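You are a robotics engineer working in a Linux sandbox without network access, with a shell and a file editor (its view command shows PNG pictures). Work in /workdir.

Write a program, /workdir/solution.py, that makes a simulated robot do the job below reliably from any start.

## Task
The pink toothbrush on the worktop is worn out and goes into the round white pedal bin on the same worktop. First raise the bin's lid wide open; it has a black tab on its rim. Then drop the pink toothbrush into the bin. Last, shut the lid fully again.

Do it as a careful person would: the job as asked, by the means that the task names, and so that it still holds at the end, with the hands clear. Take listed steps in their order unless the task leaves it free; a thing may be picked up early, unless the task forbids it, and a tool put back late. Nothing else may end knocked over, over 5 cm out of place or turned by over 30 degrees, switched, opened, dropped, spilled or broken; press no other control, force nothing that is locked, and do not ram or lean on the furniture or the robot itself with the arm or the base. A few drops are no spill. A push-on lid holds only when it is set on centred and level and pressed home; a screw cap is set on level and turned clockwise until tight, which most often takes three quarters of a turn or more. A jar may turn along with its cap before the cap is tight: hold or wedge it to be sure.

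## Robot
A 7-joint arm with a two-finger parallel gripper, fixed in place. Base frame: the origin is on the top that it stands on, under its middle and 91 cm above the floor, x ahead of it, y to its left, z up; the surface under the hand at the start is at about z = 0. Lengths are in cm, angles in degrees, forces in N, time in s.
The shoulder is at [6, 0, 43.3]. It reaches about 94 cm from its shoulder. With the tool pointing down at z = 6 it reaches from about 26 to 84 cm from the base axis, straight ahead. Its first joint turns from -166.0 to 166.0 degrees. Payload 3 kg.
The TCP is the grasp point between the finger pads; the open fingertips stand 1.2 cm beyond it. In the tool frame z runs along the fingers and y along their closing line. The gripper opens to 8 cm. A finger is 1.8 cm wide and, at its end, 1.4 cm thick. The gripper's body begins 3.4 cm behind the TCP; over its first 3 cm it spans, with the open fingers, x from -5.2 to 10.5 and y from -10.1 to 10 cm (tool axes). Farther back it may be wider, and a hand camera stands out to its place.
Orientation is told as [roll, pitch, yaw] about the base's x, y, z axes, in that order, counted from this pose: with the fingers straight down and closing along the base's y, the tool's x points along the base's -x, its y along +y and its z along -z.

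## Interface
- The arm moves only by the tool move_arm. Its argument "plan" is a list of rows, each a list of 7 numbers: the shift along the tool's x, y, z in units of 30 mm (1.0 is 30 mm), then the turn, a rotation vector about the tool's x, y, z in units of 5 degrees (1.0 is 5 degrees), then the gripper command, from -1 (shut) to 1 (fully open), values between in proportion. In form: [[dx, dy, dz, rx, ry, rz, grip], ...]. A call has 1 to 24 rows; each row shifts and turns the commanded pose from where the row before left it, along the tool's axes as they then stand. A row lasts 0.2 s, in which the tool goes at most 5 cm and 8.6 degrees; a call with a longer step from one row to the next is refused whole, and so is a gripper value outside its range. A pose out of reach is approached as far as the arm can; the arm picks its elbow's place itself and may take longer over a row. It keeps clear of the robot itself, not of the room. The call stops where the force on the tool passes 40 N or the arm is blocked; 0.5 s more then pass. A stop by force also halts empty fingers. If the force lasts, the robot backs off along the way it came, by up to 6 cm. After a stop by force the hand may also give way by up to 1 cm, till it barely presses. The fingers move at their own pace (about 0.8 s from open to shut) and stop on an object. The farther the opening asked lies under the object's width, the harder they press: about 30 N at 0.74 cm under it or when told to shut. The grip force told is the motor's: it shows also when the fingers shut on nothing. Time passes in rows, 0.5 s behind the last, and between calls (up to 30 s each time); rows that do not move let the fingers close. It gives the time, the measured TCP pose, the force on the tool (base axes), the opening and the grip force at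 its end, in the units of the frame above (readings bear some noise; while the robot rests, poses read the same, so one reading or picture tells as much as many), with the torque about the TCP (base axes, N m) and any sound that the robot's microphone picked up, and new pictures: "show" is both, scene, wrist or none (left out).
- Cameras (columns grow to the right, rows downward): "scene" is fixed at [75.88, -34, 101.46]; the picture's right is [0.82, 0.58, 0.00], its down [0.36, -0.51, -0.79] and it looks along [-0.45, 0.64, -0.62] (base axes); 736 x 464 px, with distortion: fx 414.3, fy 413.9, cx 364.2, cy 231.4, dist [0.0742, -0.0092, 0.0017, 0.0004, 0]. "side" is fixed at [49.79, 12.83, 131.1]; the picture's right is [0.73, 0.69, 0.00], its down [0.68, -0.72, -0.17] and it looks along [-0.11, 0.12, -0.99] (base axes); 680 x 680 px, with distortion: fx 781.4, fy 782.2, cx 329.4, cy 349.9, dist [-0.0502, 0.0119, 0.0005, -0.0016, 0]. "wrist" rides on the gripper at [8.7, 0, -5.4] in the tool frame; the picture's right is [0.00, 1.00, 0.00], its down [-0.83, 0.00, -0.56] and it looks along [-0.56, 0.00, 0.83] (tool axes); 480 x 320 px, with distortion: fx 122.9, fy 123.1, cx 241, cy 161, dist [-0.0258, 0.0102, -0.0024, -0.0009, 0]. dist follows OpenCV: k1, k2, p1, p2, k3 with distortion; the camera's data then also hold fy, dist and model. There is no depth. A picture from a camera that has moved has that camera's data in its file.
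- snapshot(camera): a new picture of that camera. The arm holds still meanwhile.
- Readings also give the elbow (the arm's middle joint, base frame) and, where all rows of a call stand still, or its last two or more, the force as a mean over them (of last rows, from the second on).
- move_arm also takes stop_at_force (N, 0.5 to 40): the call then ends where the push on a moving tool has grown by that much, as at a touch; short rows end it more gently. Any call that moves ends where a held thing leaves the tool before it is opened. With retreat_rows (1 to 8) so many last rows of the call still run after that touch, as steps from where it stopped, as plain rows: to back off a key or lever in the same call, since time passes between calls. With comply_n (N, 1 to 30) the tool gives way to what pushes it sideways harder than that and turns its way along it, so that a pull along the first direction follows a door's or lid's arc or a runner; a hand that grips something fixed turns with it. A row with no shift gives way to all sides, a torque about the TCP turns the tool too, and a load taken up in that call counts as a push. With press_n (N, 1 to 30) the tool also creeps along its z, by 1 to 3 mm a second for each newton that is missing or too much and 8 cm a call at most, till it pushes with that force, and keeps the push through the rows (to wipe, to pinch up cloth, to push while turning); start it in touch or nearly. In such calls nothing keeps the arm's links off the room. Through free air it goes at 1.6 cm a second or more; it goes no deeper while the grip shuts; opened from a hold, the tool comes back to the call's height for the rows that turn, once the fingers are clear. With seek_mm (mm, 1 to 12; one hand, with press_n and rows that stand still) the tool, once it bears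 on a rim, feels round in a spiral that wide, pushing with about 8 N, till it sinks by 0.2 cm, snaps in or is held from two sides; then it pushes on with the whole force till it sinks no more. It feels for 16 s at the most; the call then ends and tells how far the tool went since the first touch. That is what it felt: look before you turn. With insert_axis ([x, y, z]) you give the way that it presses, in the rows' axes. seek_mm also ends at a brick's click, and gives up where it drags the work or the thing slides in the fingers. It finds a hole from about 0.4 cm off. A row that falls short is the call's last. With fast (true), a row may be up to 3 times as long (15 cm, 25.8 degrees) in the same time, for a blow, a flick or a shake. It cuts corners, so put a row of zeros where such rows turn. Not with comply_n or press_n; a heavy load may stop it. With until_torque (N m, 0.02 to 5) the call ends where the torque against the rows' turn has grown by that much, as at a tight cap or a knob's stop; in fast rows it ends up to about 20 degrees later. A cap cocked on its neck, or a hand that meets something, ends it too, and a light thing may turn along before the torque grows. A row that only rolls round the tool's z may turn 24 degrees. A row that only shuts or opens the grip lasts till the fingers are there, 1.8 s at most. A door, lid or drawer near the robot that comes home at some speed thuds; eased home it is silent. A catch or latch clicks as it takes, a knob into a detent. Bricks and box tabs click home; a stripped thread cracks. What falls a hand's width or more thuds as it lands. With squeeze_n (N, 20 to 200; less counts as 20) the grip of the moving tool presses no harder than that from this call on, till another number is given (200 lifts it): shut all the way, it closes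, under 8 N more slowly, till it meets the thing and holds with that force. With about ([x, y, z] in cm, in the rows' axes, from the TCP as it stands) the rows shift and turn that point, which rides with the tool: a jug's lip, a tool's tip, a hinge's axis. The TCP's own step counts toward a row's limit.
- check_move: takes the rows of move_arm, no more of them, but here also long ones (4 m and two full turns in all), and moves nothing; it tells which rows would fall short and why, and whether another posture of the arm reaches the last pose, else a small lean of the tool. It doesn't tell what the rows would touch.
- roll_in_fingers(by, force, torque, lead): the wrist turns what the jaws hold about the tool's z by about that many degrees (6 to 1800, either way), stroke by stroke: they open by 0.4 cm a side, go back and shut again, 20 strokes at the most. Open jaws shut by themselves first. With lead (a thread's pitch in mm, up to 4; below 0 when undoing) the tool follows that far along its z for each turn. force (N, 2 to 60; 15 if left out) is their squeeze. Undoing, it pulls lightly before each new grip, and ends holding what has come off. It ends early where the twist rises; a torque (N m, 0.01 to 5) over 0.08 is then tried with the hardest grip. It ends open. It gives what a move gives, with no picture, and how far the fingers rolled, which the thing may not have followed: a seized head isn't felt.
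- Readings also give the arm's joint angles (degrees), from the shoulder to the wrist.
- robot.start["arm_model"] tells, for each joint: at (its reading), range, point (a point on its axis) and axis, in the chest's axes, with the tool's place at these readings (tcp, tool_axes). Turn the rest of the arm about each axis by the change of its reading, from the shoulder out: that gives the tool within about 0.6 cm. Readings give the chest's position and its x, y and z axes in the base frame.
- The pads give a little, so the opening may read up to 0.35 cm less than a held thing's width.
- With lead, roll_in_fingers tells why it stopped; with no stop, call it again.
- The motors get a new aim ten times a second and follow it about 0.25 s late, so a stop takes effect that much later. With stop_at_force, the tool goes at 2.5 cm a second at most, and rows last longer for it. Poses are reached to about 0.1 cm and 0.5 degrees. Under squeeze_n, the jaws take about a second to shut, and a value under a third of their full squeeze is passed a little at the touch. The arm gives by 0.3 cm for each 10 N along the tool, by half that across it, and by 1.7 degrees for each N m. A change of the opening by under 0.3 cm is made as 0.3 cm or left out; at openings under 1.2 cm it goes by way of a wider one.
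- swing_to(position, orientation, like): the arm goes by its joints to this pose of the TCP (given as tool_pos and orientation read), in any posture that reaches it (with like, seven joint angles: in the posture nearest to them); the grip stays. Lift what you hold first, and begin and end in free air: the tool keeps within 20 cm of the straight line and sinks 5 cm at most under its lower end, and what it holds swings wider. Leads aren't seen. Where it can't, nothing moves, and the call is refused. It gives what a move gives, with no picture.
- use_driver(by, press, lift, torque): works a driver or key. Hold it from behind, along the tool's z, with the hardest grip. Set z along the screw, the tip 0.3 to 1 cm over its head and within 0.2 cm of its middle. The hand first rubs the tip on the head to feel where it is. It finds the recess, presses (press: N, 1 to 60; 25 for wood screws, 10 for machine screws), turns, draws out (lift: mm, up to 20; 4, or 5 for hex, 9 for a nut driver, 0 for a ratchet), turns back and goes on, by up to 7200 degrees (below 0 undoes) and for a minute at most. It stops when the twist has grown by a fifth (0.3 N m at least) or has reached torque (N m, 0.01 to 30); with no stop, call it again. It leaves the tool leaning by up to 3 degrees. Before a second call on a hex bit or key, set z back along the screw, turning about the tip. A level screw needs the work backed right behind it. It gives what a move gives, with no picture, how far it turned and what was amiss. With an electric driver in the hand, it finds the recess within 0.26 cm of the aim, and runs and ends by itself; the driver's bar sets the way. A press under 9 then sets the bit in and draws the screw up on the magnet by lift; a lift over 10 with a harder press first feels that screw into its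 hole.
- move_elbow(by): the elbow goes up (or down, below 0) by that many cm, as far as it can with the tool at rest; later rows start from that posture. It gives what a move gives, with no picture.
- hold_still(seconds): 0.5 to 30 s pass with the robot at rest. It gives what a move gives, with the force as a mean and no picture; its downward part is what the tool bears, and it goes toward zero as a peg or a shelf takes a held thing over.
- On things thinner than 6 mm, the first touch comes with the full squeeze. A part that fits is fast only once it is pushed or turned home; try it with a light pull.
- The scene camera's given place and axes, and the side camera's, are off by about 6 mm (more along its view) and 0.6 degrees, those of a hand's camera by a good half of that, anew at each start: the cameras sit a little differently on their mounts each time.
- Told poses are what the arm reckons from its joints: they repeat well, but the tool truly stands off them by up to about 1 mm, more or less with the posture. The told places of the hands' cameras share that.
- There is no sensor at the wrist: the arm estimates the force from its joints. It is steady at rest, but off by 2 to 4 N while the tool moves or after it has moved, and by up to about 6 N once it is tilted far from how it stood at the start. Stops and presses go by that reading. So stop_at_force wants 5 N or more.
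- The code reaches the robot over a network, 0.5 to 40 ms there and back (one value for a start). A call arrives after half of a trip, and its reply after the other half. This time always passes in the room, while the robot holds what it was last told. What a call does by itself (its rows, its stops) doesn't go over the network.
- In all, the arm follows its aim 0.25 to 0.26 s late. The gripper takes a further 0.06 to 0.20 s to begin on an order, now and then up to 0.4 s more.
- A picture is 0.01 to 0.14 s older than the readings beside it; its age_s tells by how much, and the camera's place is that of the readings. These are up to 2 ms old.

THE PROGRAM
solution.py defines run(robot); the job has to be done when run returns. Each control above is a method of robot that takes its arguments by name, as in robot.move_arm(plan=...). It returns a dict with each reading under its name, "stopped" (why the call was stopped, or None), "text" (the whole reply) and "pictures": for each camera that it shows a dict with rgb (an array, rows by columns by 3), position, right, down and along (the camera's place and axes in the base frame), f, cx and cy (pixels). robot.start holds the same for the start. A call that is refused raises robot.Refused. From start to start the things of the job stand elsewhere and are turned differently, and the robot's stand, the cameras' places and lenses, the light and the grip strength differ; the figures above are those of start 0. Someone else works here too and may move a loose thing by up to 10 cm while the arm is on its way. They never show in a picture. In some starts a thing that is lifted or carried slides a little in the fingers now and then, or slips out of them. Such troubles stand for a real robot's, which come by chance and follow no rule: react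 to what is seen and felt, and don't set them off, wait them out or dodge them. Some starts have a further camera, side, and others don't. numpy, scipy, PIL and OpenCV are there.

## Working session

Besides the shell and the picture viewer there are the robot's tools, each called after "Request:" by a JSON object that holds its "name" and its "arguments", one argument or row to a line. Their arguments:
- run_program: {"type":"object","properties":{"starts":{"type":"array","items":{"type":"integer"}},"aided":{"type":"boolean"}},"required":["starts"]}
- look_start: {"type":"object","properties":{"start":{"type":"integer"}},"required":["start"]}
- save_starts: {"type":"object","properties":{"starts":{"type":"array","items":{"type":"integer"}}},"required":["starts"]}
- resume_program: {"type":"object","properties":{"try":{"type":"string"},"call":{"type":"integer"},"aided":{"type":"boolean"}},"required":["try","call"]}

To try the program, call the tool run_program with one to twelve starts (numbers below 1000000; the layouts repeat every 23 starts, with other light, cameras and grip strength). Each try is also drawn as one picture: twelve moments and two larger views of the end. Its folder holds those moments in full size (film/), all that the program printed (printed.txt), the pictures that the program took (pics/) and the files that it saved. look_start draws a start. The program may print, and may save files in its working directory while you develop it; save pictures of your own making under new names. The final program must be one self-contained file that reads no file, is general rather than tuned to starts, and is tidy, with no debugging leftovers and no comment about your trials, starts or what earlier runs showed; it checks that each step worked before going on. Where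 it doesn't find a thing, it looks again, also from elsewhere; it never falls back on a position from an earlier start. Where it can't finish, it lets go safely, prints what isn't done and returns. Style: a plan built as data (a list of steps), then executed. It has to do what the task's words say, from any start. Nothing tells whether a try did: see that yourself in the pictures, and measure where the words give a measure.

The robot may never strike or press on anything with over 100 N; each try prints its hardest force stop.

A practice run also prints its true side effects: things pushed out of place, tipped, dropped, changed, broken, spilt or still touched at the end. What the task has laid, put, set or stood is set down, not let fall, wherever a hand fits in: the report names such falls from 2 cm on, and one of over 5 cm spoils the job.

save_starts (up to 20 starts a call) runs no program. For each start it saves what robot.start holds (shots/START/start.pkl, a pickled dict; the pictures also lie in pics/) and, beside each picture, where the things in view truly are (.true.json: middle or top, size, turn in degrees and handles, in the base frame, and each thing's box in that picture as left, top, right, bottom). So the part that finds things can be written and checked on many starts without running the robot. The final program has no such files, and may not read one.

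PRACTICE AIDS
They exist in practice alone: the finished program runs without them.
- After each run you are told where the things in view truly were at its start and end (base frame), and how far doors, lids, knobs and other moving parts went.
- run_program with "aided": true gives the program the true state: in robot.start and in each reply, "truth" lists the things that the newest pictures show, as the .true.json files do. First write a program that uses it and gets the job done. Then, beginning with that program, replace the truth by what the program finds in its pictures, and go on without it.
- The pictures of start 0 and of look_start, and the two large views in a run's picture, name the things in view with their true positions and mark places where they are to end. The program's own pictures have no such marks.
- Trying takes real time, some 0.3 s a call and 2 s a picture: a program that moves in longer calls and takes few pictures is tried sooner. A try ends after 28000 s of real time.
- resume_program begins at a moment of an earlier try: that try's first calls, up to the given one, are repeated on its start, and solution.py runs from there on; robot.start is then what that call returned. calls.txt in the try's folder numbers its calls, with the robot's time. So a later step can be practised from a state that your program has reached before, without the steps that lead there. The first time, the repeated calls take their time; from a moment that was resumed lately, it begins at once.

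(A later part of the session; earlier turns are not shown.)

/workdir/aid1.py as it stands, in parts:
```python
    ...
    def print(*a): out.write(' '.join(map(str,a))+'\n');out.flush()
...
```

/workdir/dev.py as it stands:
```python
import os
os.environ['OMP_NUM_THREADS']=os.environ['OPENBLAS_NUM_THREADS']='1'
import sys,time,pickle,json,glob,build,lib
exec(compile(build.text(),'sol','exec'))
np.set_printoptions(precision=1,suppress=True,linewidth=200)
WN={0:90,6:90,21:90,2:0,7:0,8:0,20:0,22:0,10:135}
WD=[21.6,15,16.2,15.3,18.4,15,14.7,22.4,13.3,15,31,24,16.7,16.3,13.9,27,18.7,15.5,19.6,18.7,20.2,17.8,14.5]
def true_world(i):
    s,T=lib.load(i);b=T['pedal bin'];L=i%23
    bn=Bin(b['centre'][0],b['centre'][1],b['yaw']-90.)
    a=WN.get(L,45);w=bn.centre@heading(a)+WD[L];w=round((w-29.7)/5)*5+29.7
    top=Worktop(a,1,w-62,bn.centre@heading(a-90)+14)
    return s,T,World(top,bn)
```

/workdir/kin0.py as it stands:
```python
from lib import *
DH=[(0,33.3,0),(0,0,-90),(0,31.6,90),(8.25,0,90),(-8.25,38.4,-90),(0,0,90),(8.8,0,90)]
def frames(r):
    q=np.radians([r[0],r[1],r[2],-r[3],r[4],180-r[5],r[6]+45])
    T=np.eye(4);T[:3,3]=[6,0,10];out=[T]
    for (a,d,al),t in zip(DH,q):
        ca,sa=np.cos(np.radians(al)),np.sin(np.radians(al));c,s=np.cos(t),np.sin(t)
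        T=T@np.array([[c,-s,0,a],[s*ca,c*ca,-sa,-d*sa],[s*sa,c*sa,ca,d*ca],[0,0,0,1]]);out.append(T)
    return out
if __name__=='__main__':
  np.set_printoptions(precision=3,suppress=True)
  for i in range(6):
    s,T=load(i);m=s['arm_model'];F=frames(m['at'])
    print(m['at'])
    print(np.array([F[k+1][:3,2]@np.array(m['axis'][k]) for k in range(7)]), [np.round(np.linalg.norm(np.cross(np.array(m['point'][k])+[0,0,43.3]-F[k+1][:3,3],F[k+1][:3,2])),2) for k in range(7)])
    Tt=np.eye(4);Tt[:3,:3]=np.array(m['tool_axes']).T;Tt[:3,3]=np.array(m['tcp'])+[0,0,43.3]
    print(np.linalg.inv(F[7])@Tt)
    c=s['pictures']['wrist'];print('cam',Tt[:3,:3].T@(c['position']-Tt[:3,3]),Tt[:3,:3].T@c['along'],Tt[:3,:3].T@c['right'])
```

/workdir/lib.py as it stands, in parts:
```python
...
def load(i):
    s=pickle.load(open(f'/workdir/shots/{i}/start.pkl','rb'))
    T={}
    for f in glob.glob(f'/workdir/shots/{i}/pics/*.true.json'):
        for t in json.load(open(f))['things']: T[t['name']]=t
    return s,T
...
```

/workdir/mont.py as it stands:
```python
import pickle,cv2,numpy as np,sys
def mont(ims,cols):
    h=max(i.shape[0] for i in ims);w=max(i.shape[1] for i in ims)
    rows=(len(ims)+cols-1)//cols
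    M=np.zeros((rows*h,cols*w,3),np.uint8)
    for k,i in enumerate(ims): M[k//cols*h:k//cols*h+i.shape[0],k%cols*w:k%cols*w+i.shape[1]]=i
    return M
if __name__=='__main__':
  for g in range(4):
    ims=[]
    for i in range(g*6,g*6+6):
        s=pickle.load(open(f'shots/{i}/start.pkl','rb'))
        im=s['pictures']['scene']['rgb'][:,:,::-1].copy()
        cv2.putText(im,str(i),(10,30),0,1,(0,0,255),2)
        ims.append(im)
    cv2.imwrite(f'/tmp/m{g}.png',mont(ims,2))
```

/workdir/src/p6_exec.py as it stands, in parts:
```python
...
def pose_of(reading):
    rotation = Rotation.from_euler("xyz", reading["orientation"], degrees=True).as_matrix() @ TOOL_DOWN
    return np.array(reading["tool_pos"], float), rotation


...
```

```bash
cd /workdir; cat aid1.py; cat showlog.py; cat t_seq2.py
```

```text
import pickle,time
WN={0:90,6:90,21:90,2:0,7:0,8:0,20:0,22:0,10:135}
WD=[21.6,15,16.2,15.3,18.4,15,14.7,22.4,13.3,15,31,24,16.7,16.3,13.9,27,18.7,15.5,19.6,18.7,20.2,17.8,14.5]
BX=[(49.8,28.1),(58.4,-16.4),(33.6,-48.9),(53.1,-19.2),(47.4,-17.4),(39.3,-18.8),(42.1,19.7),(17.1,-46.1),(36.8,-47.6),(58.6,-16.6),(32.3,37.8),(47,-25),(47.6,-8.3),(46.2,-20.7),(49.4,-19.9),(38.5,-35),(41.4,-25.5),(42.5,-22.3),(38.2,-17),(54.8,-10.3),(29.5,-48),(48.8,17),(35.2,-51.7)]
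def run(robot):
    out=open('out.txt','w')
    def print(*a): out.write(' '.join(map(str,a))+'\n');out.flush()
    np.set_printoptions(precision=1,suppress=True,linewidth=200)
    arm=Arm(robot);T={};LOG=[]
    def take(r):
        t=r.get('truth');t=t.get('things',t) if isinstance(t,dict) else t
        T.update({x['name']:x for x in t or []})
    def look(tag,cams=('wrist',)):
        pics={}
        for c in cams:
            r=robot.snapshot(camera=c);take(r);pics.update(r['pictures'])
        b=T['pedal bin'];world.bin=Bin(b['centre'][0],b['centre'][1],b['yaw']-90.,T['pedal bin lid']['now'])
        LOG.append(dict(tag=tag,pics=pics,truth=dict(T),reading={k:v for k,v in arm.reading.items() if k!='pictures'}))
        pickle.dump(LOG,open('log.pkl','wb'))
        print(tag,world.bin,T['toothbrush']['centre'],'t',arm.reading['clock'])
    take(robot.start)
    b=T['pedal bin'];L=int(np.argmin(length(np.array(BX)-b['centre'][:2])))
    bn=Bin(b['centre'][0],b['centre'][1],b['yaw']-90.)
    a=WN.get(L,45);w=bn.centre@heading(a)+WD[L];w=round((w-29.7)/5)*5+29.7
    world=World(Worktop(a,1,w-62,bn.centre@heading(a-90)+14),bn)
    oc=arm.call
    def call(c,**k):
        try: oc(c,**k)
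        finally:
            r=arm.reading;h=[x for x in r['text'].split('\n') if 'heard' in x]
            if h or length(np.array(r['contact_force']))>7: print('     ',c,h,r['contact_force'])
    arm.call=call
    def goto(task,name,step=3.5,width=None):
        way,m=plan_task(world,task,arm.joints,arm.width if width is None else 8)
        arm.glide(way.stops,step)
        print(name,'slack %.2f %.2f cost %.2f'%(way.slack,m.slack,m.cost),m.joints[0].round(),m.genes[7:].round(),'off',(arm.joints-way.joints[-1]).round())
        return m
    def again(task,m):
        m=adjust(world,task,arm.joints,m.genes);print('   again slack %.2f cost %.2f'%(m.slack,m.cost));return m
    def brush():
        t=T['toothbrush'];h=np.array(t['handles'][0]);d=np.array(t['centre'])-h
        return Brush(h,np.degrees(np.arctan2(d[1],d[0])))
    def spot(along,back,z): return np.array([along,back,z])@world.top.axes
    try:
        al=world.bin.centre@world.top.axes[0]
        goto(looking_task(world,spot(al-12,world.top.front+25,0),spot(al-16,world.top.front+18,62),8),'survey');look('survey')
        goto(looking_task(world,world.bin.centre+30*UP,world.bin.centre+58*UP-15*world.top.axes[1]-5*world.top.axes[0],8),'lookbin');look('bin')
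        arm.set_opening(0)
        wall=min((world.top.wall-world.bin.on_lid([[12.55+r*np.cos(t),r*np.sin(t),dome(r)] for r in (0,5,9,12.5) for t in np.arange(0,6.28,.3)],91)@world.top.axes[1]))
        final=91. if wall>0 else 88.
        m=goto(opening_task(world.bin,final),'open');look('preopen');m=again(opening_task(world.bin,final),m)
        arm.glide(m.stops[:4],1.0,15);arm.glide(m.stops[4:-2],1.5);arm.glide(m.stops[-2:-1],0.6,20);print('   qerr',(arm.joints-m.joints[-2]).round());arm.glide(m.stops[-1:])
        look('opened',('wrist','scene'))
        force=L in (4,9,12)
        for k in range(6):
            arm.set_opening(PICK_OPENING)
            try:
                if force: force=False;raise NoRoom()
                m=goto(picking_task(world,brush()),'pick')
            except NoRoom:
                arm.set_opening(0);m=goto(dragging_task(world,brush()),'drag');look('predrag');m=again(dragging_task(world,brush()),m)
                arm.glide(m.stops[:2]);arm.glide(m.stops[2:3],0.3);print('   press',arm.reading['contact_force']);arm.glide(m.stops[3:6],0.8);print('   press',arm.reading['contact_force']);arm.glide(m.stops[6:]);look('dragged');print('   pull',m.stops[5].position-m.stops[2].position,T['toothbrush']);continue
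            look('prepick');br=brush();m=again(picking_task(world,br),m)
            arm.glide(m.stops[:3],1.5);look('prepick2')
            if length(brush().grip-br.grip)>.5:
                arm.glide(m.stops[:1]);continue
            arm.glide(m.stops[3:4],0.6,15);print('   down',arm.reading['contact_force']);arm.set_opening(0);print('   width',arm.width)
            world.held=gripped_ends(br,*pose_of(arm.reading))
            try:
                arm.glide(m.stops[4:],1.5);look('held');print('   width',arm.width)
                m=goto(dropping_task(world),'drop',1.8);look('predrop');print('   width',arm.width);m=again(dropping_task(world),m)
                arm.glide(m.stops,1.5);arm.set_opening(5);world.held=None;arm.glide(m.stops[:1],2)
                break
            except Trouble as e:
                print('SLIP',e,arm.reading['tool_pos'],arm.reading['clock']);world.held=None;robot.hold_still(seconds=1);look('slipped',('wrist','scene'))
                if 'left the tool' not in str(e): raise
        goto(looking_task(world,world.bin.centre+25*UP,world.bin.centre+62*UP+4*world.bin.axes[0],5),'lookin');look('inside')
        m=goto(closing_task(world.bin),'close',width=8);arm.set_opening(m.stops[0].width)
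        look('preclose');m=again(closing_task(world.bin),m);arm.set_opening(m.stops[0].width)
        arm.glide(m.stops[:3],1.0,15);arm.glide(m.stops[3:9],1.2);arm.glide(m.stops[9:12],1.5);arm.glide(m.stops[12:14],0.5,15);print('   qerr',(arm.joints-m.joints[13]).round());arm.glide(m.stops[14:],1.5)
        look('closed')
    except Trouble as e:
        import builtins;builtins.print('TROUBLE',e);print('TROUBLE',e,arm.reading['text']);look('trouble',('scene',))
import pickle,sys,cv2,glob
from mont import mont
L=pickle.load(open(glob.glob(f'runs/{sys.argv[1]}*/log.pkl')[0],'rb'));cam=sys.argv[2];ims=[]
for e in L:
    if cam in e['pics'] and (len(sys.argv)<5 or e['tag'] in sys.argv[4:]):
        im=e['pics'][cam]['rgb'][:,:,::-1].copy();cv2.putText(im,e['tag'],(5,im.shape[0]-8),0,.7,(0,0,255),2);ims.append(im)
cv2.imwrite('/tmp/a.png',mont(ims,int(sys.argv[3])))
from dev import *
for i in map(int,sys.argv[1:]):
    s,T,w=true_world(i);q=np.array(s['joint angles']);T0=time.time()
    t=T['toothbrush'];h=np.array(t['handles'][0]);d=np.array(t['centre'])-h;br=Brush(h,np.degrees(np.arctan2(d[1],d[0])))
    out=f'{i}:';spot=lambda *a:np.array(a)@w.top.axes;al=w.bin.centre@w.top.axes[0]
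    def do(name,task,width,end=-1):
        global q,out
        t=time.time()
        try: way,m=plan_task(w,task,q,width)
        except NoRoom: out+=f' {name} FAIL({time.time()-t:.0f}s)';return
        q=m.joints[end];out+=f' {name} {way.slack:.1f}/{m.slack:.1f}/{m.cost:.1f}';return m
    do('sv',looking_task(w,spot(al-12,w.top.front+25,0),spot(al-16,w.top.front+18,62),8),8)
    do('open',opening_task(w.bin,90.),0);w.bin=replace(w.bin,lid=88.)
    m=do('pick',binning_task(w,br),3.6,-2)
    if m: out+=' '+str(m.genes[7:].round().astype(int).tolist()).replace(' ','')
    else: do('drag',dragging_task(w,br),0)
    print(out,'%.0fs'%(time.time()-T0),flush=True)
```

```bash
cd /workdir; cat wt0.py wt1.py; cat mont.py; cat ov.py; ls shots/0/pics; cat shots/0/pics/000_scene.true.json | head -c 3000; ls runs
```

```text
from lib import *
from kin0 import frames
from scipy.ndimage import gaussian_filter1d
RES=.5
xs=np.arange(-70,100,RES);ys=np.arange(-100,80,RES);X,Y=np.meshgrid(xs,ys);P=np.c_[X.ravel(),Y.ravel(),np.zeros(X.size)]
def grads(c,s,b):
    h,w=c['rgb'].shape[:2]
    m=np.ones((h,w),np.uint8)
    def hull(pts):
        pts=np.array(pts,float);z=(pts-c['position'])@c['along'];pts=pts[z>3]
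        if len(pts)>2: cv2.fillConvexPoly(m,cv2.convexHull(np.clip(proj(c,pts),-3000,3000).astype(np.int32)),0)
    a=np.linspace(0,6.28,24)
    hull([(b[0]+13.5*np.cos(t),b[1]+13.5*np.sin(t),z) for t in a for z in(0,38)])
    hull([(x,y,z) for x in(-22,15) for y in(-17,22) for z in(0,10)])
    uv=proj(c,P).astype(np.float32).reshape(*X.shape,2)
    d=P-c['position'];z=d@c['along']
    ok=(z>0.35*np.linalg.norm(d,axis=1)).reshape(X.shape)
    g=np.log(c['rgb'].astype(np.float32).mean(2)+5)
    g=cv2.GaussianBlur(cv2.remap(g,uv[...,0],uv[...,1],cv2.INTER_LINEAR),(0,0),1.2)
    ok&=cv2.remap(m,uv[...,0],uv[...,1],cv2.INTER_NEAREST)>0
    ok=cv2.erode(ok.astype(np.uint8),np.ones((9,9)))>0
    gx=cv2.Sobel(g,-1,1,0)/8/RES;gy=cv2.Sobel(g,-1,0,1)/8/RES
    return X[ok],Y[ok],gx[ok],gy[ok]
def prof(G,th,lo=-200,hi=200):
    x,y,gx,gy=G;n=np.cos(th),np.sin(th)
    d=x*n[0]+y*n[1];t=-x*n[1]+y*n[0];gn=gx*n[0]+gy*n[1];gt=-gx*n[1]+gy*n[0]
    k=(t>lo)&(t<hi)
    v=np.sign(gn)*np.maximum(0,np.abs(gn)-3*np.abs(gt));v=v/(np.abs(v)+0.04)
    i=np.clip((d+150)/.25,0,1199).astype(int)
    return gaussian_filter1d(np.bincount(i[k],v[k],1200),2)
if __name__=='__main__':
  import matplotlib
from wt0 import *
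TH={0:90,6:90,21:90,2:0,7:0,8:0,20:0,22:0,10:135}
D=np.arange(1200)*.25-150+.125
img=np.full((23*70,1600,3),255,np.uint8)
for L in range(23):
    th=np.radians(TH.get(L,45));out=[]
    for i in range(L,100,23):
        s,T=load(i);b=T['pedal bin']['centre'];db=b[0]*np.cos(th)+b[1]*np.sin(th)
        for cn,col in (('scene',(0,0,255)),('wrist',(0,160,0)),('side',(255,0,0))):
            if cn not in s['pictures']: print('no',cn,i);continue
            G=grads(s['pictures'][cn],s,b);p=prof(G,th,-65,40)
            cv2.polylines(img,[np.c_[(D-db+65)*16,L*70+40-p*0.5].astype(np.int32)],False,col,1)
    cv2.putText(img,str(L),(5,L*70+30),0,.7,(0,0,0),2)
for x in range(-65,36,5): cv2.line(img,((x+65)*16,0),((x+65)*16,2000),(200,200,200),1);cv2.putText(img,str(x),((x+65)*16,12),0,.4,(0,0,0),1)
cv2.imwrite('/tmp/a.png',img)
import pickle,cv2,numpy as np,sys
def mont(ims,cols):
    h=max(i.shape[0] for i in ims);w=max(i.shape[1] for i in ims)
    rows=(len(ims)+cols-1)//cols
    M=np.zeros((rows*h,cols*w,3),np.uint8)
    for k,i in enumerate(ims): M[k//cols*h:k//cols*h+i.shape[0],k%cols*w:k%cols*w+i.shape[1]]=i
    return M
if __name__=='__main__':
  for g in range(4):
    ims=[]
    for i in range(g*6,g*6+6):
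        s=pickle.load(open(f'shots/{i}/start.pkl','rb'))
        im=s['pictures']['scene']['rgb'][:,:,::-1].copy()
        cv2.putText(im,str(i),(10,30),0,1,(0,0,255),2)
        ims.append(im)
    cv2.imwrite(f'/tmp/m{g}.png',mont(ims,2))
from kin0 import *
SP={
1:[(0,-7,0,6),(0,-2,0,6),(0,0,-12,6),(0,0,-17,6)],
2:[(0,0,2,6),(0,0,7,6),(0,-7,2,5.5),(0,-12,0,6),(0,-17,0,6)],
3:[(0,0,-6,5.5),(0,0,-10,6),(4,2,-3,5.5),(8.25,5.8,0,5.6),(8.25,2,0,5.6)],
4:[(0,0,2,5.6),(0,0,5.8,5.6),(-4,3,2,5.5),(-8.25,9.5,0,6),(-8.25,6,0,5.5)],
5:[(0,3,0,5),(0,8,0,5),(0,0,-22,6),(0,4,-18,4.5),(0,7.5,-14,3.5),(0,8.5,-10,3.5),(0,9,-5.5,3.5)],
6:[(0,0,0.9,5),(4.4,0,0,5),(8.8,3.5,0,5),(8.8,-1.5,0,4.6)],
7:[(0,0,7,4.5),(3.3,3.3,8.2,3),(5,5,8.5,2.6)],
}
HAND=[(0,y,z,2.8) for y in(-7.6,-3.8,0,3.8,7.6) for z in (-6,-8.2)]+[(10.2,0,-6.9,2.4),(6.5,0,-8.5,1.3),(-3.5,0,-5.5,2.6)]+[(0,s*4.7,z,1.1) for s in(-1,1) for z in(0.3,-1.5,-3)]
Tt=np.eye(4);c=np.sqrt(.5);Tt[:3,:3]=[[-c,-c,0],[c,-c,0],[0,0,1]];Tt[2,3]=20.7
ims=[]
for i,cn in [(1,'scene'),(2,'scene'),(7,'scene'),(8,'scene'),(13,'scene'),(6,'scene'),(15,'scene'),(21,'scene')]:
    s,T=load(i);c=s['pictures'][cn];F=frames(s['joint angles']);F.append(F[7]@Tt)
    im=cv2.resize(c['rgb'][:,:,::-1],None,fx=1.3,fy=1.3)
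    for k,L in list(SP.items())+[(8,HAND)]:
        for x,y,z,r in L:
            P=(F[k]@[x,y,z,1])[:3];uv=proj(c,P)[0]*1.3;d=(P-c['position'])@c['along']
            cv2.circle(im,tuple(uv.astype(int)),int(1.3*r*c['f']/d),[(0,0,255),(0,160,0),(255,0,0)][k%3],1)
    for z in (7.5,10):
        pts=proj(c,[(-17,-15,z),(15,-15,z),(15,19,z),(-17,19,z)])*1.3
        cv2.polylines(im,[pts.astype(np.int32)],True,(0,255,255),1)
    ims.append(im)
cv2.imwrite('/tmp/a.png',mont(ims[:4],2));cv2.imwrite('/tmp/b.png',mont(ims[4:],2))
000_scene.json
000_scene.png
000_scene.true.json
000_side.json
000_side.png
000_side.true.json
000_wrist.json
000_wrist.png
000_wrist.true.json
{"time_s": 0.0, "things": [{"name": "pedal bin lid", "centre": [49.7, 28.1, 36.3], "handles": [[36.2, 26.9, 35.1]], "moves": "turns", "axis": [-0.09, 1.0, 0.0], "pivot": [62.2, 29.2, 34.9], "now": -0.0, "shut_open": [0.0, 94.0], "box": [368, 244, 489, 328]}, {"name": "toothbrush", "centre": [27.3, 9.9, 0.8], "size": [19.0, 1.5, 1.7], "yaw": -78.0, "tilt": 0, "foot_top_z": [0.0, 1.7], "handles": [[26.5, 13.6, 0.4]], "box": [291, 350, 329, 410]}, {"name": "pedal bin", "centre": [49.8, 28.1, 17.3], "size": [25.0, 25.0, 34.5], "yaw": -85.0, "tilt": 0, "foot_top_z": [0.0, 34.5], "box": [371, 289, 493, 419]}]}003_start19
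004_start19
005_start7
009_start19
010_start19
011_start19
012_start1
012_start13
012_start17
012_start2
012_start20
012_start22
012_start3
012_start5
012_start6
012_start8
013_start20
013_start6
014_start20
015_start1
015_start10
015_start13
015_start14
015_start17
015_start20
015_start4
015_start6
015_start9
```

View /workdir/start0/pics/000_scene.png

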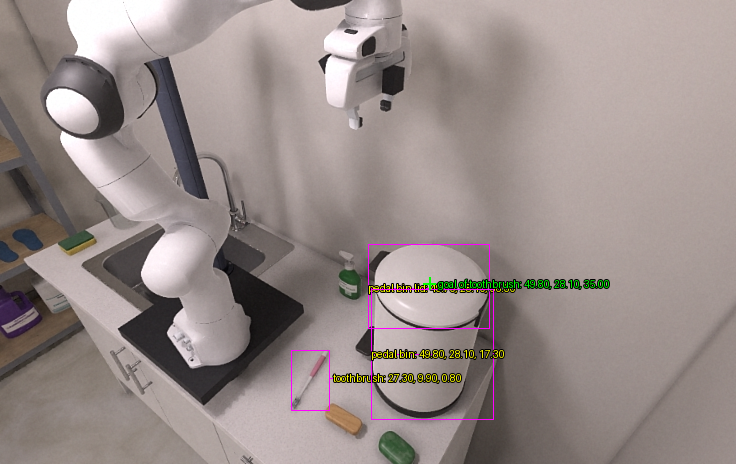

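```bash
cd /workdir; python -c "
from lib import *
for cam,cols in (('scene',4),('wrist',4)):
    ims=[]
    for i in range(12):
        s,T=load(i);im=s['pictures'][cam]['rgb'][:,:,::-1].copy();im=cv2.resize(im,(480,int(480*im.shape[0]/im.shape[1])),interpolation=cv2.INTER_AREA);cv2.putText(im,str(i),(5,25),0,.8,(0,0,255),2);ims.append(im)
    cv2.imwrite(f'/tmp/{cam}.png',mont(ims,cols))
"
```

```text
(no output)
```

View /tmp/scene.png

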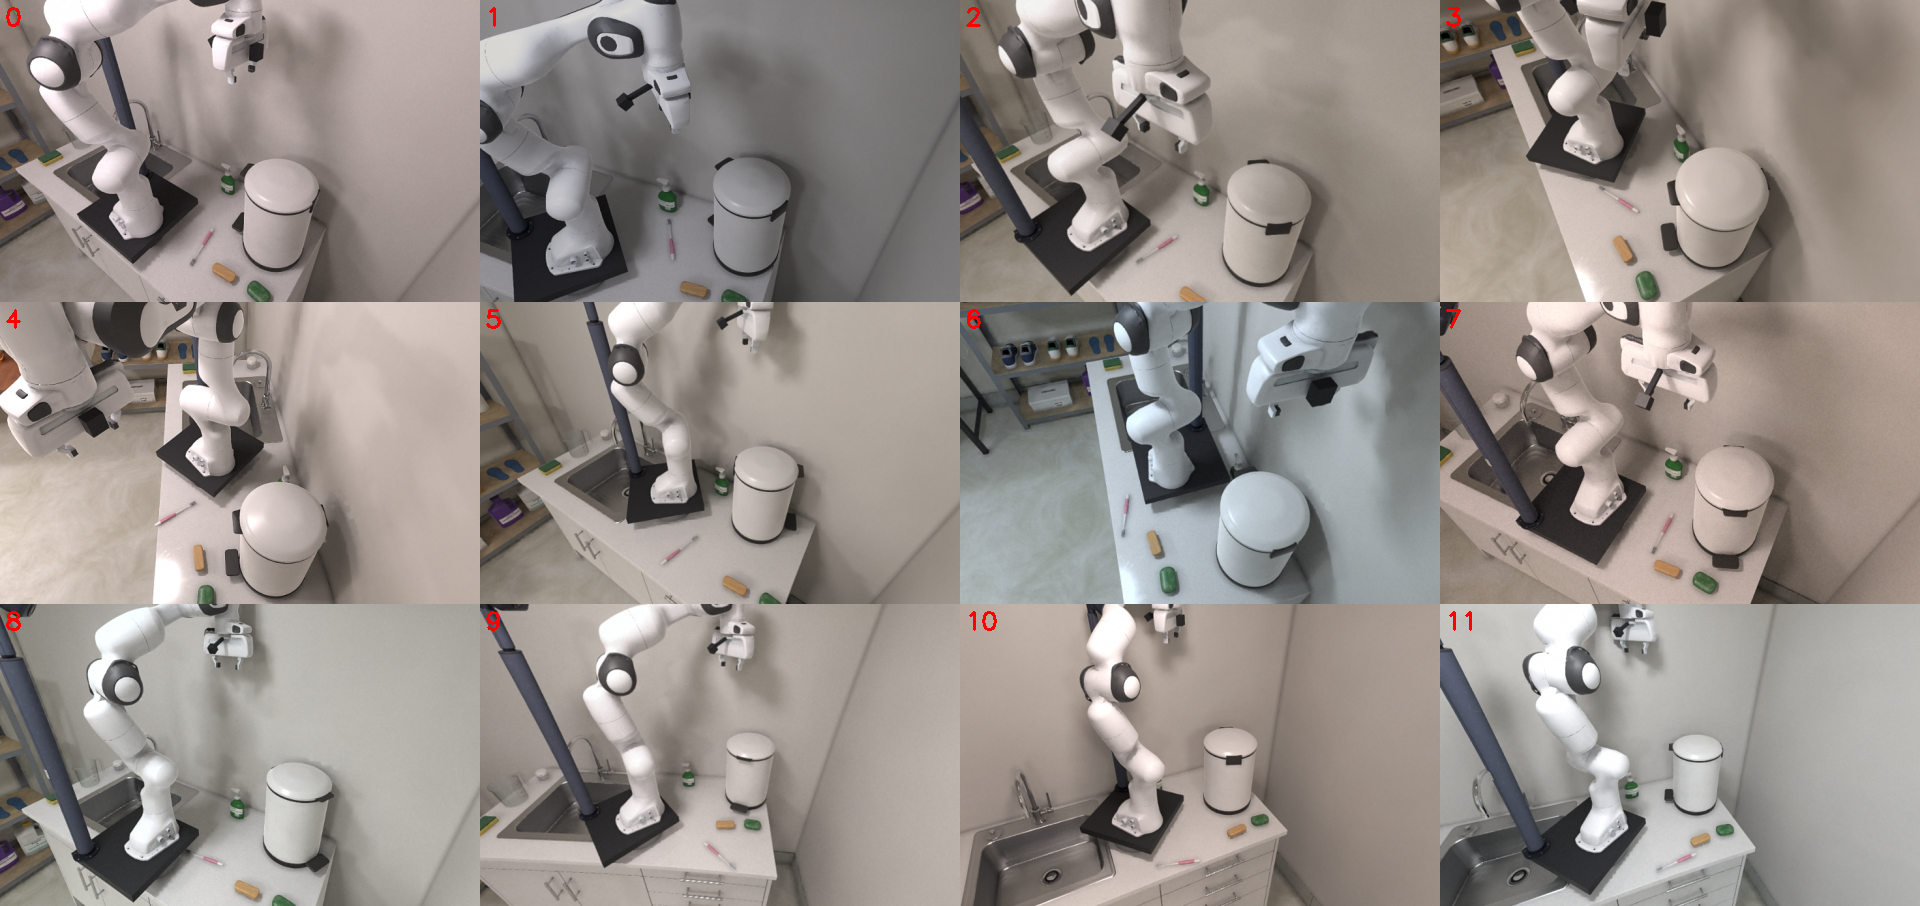

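View /tmp/wrist.png

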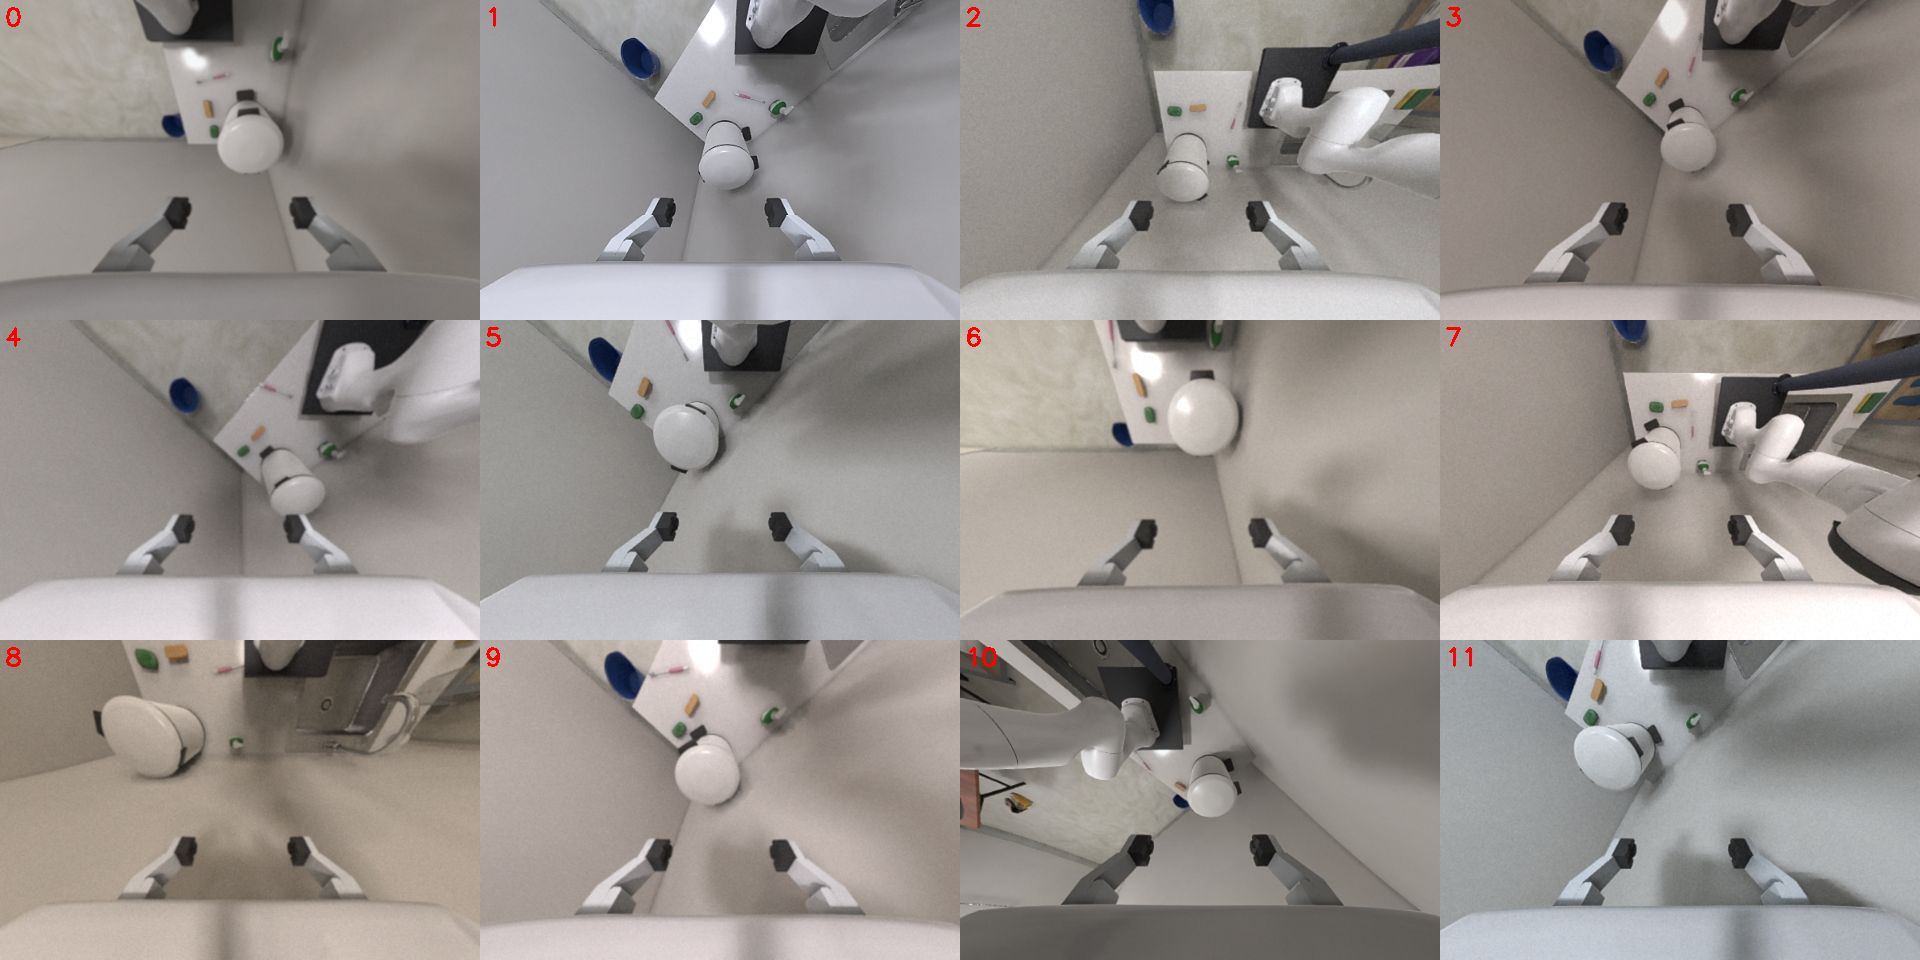

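```bash
cd /workdir; python -c "
import pickle,glob,cv2
from mont import mont
ims=[]
for r in ['012_start1','012_start3','012_start6','012_start8','015_start10','015_start14']:
    L=pickle.load(open(f'runs/{r}/log.pkl','rb'))
    for tag in ('bin','preopen','opened','preclose'):
        e=[x for x in L if x['tag']==tag]
        if e:
            im=e[0]['pics']['wrist']['rgb'][:,:,::-1].copy();cv2.putText(im,r+tag,(5,310),0,.7,(0,0,255),2)
        else: im=ims[-1]*0
        ims.append(im)
cv2.imwrite('/tmp/a.png',mont(ims,4))
"
```

```text
(no output)
```

View /tmp/a.png

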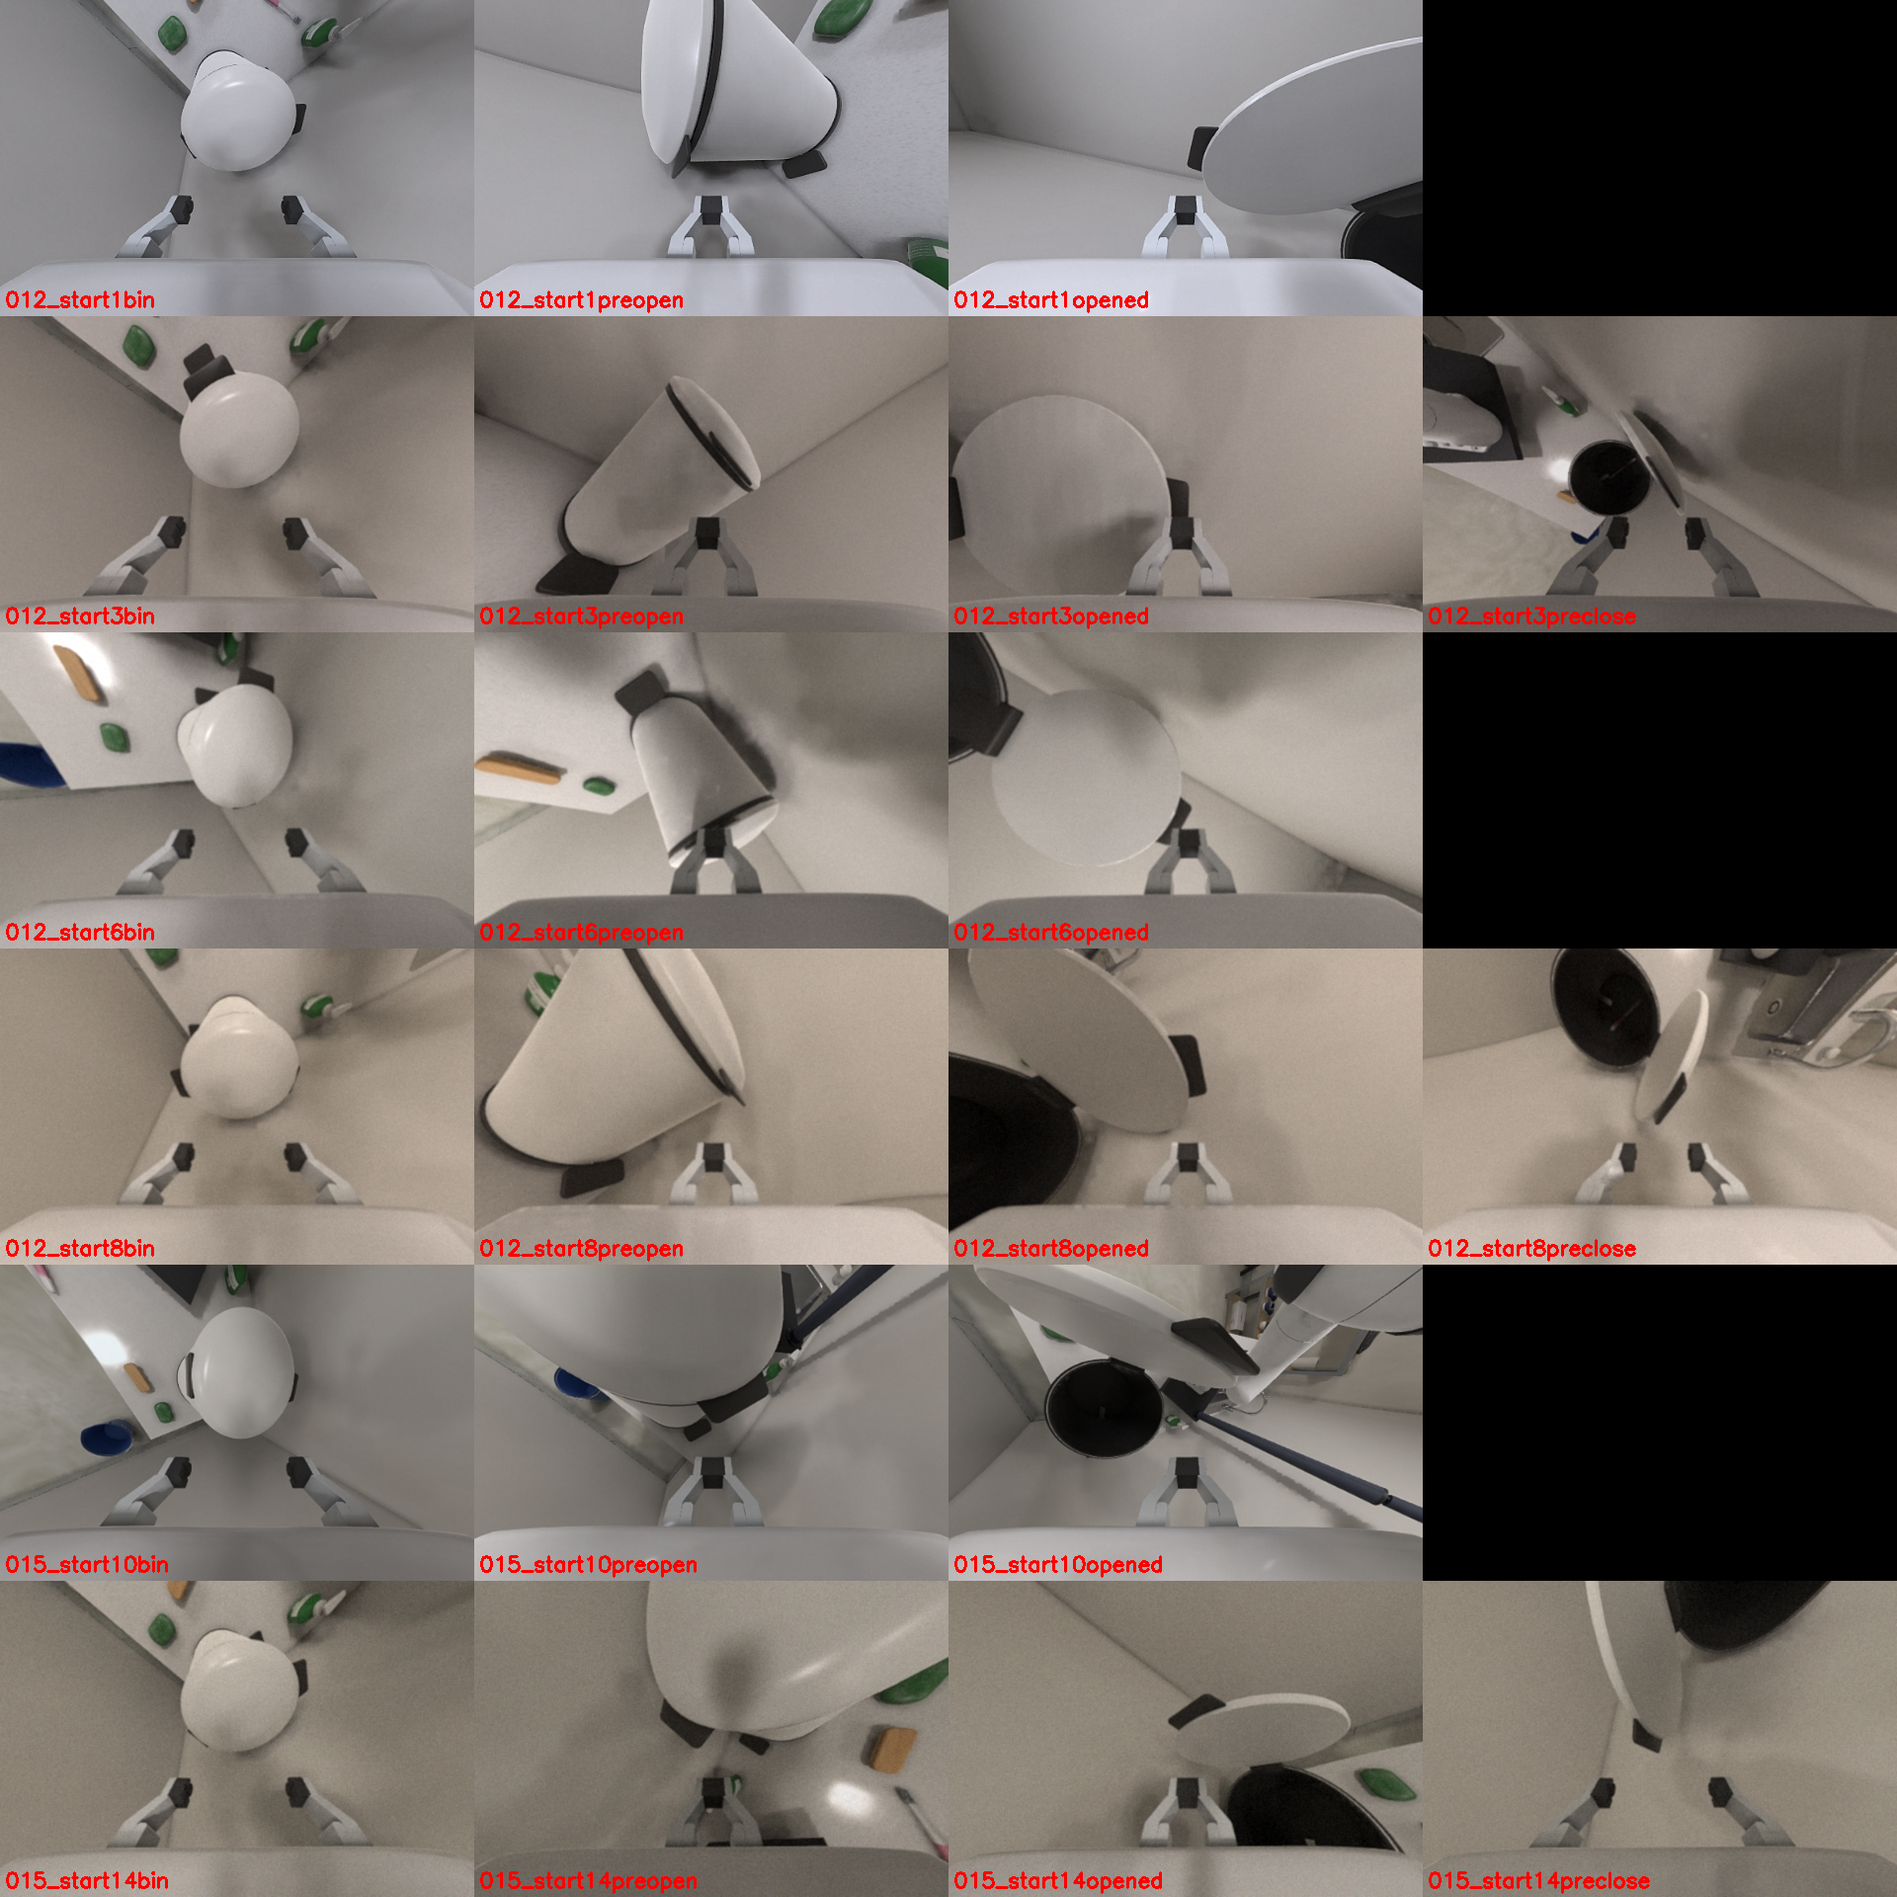

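```bash
cd /workdir; cat > /tmp/c.py <<'E'
import sys;sys.path.insert(0,'/workdir')
from dev import *
np.set_printoptions(precision=3)
M={};A=[]
for i in range(100):
    s,T=lib.load(i)
    for k,c in s['pictures'].items(): M.setdefault((k,c.get('model'),c['rgb'].shape),[]).append([c['f'],c['cx'],c['cy'],*c['dist']])
    p,R=pose_of(s);c=s['pictures']['wrist'];A.append(np.r_[(c['position']-p)@R,np.array(c['along'])@R,np.array(c['right'])@R])
for k,v in M.items(): print(k,len(v),np.min(v,0),np.max(v,0))
print(np.mean(A,0),np.std(A,0)); print(c.keys(),type(c['position']),c['position'],c['along'],s['tool_pos'],s['orientation'])
ims=[]
for r,tag in [('012_start1','bin'),('012_start1','preopen'),('012_start1','opened'),('015_start10','opened')]:
    e=[x for x in pickle.load(open(f'runs/{r}/log.pkl','rb')) if x['tag']==tag][0]
    im=e['pics']['wrist']['rgb'][:,:,::-1]
    ims.append(cv2.resize(im[110:260,150:350],None,fx=4,fy=4,interpolation=cv2.INTER_CUBIC))
cv2.imwrite('/tmp/a.png',lib.mont(ims,2))
E
python /tmp/c.py
```

```text
('scene', 'radial', (464, 736, 3)) 100 [328.5   364.2   231.4     0.074  -0.009   0.002   0.      0.   ] [609.6   364.2   231.4     0.074  -0.009   0.002   0.      0.   ]
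('wrist', 'radial', (320, 480, 3)) 100 [122.9   241.    161.     -0.026   0.01   -0.002  -0.001   0.   ] [122.9   241.    161.     -0.026   0.01   -0.002  -0.001   0.   ]
('side', 'radial', (680, 680, 3)) 100 [452.6   329.4   349.9    -0.05    0.012   0.001  -0.002   0.   ] [877.9   329.4   349.9    -0.05    0.012   0.001  -0.002   0.   ]
[ 8.655 -0.002 -5.335 -0.562  0.     0.827  0.     1.    -0.   ] [0.043 0.038 0.023 0.001 0.001 0.001 0.001 0.    0.001]
dict_keys(['position', 'right', 'down', 'along', 'f', 'cx', 'cy', 'fy', 'dist', 'model', 'age_s', 'rgb']) <class 'numpy.ndarray'> [ -5.07 -33.39  85.63] [ 0.561  0.    -0.828] [3.66, -33.42, 80.28] [0.0, 0.0, 0.0]
```

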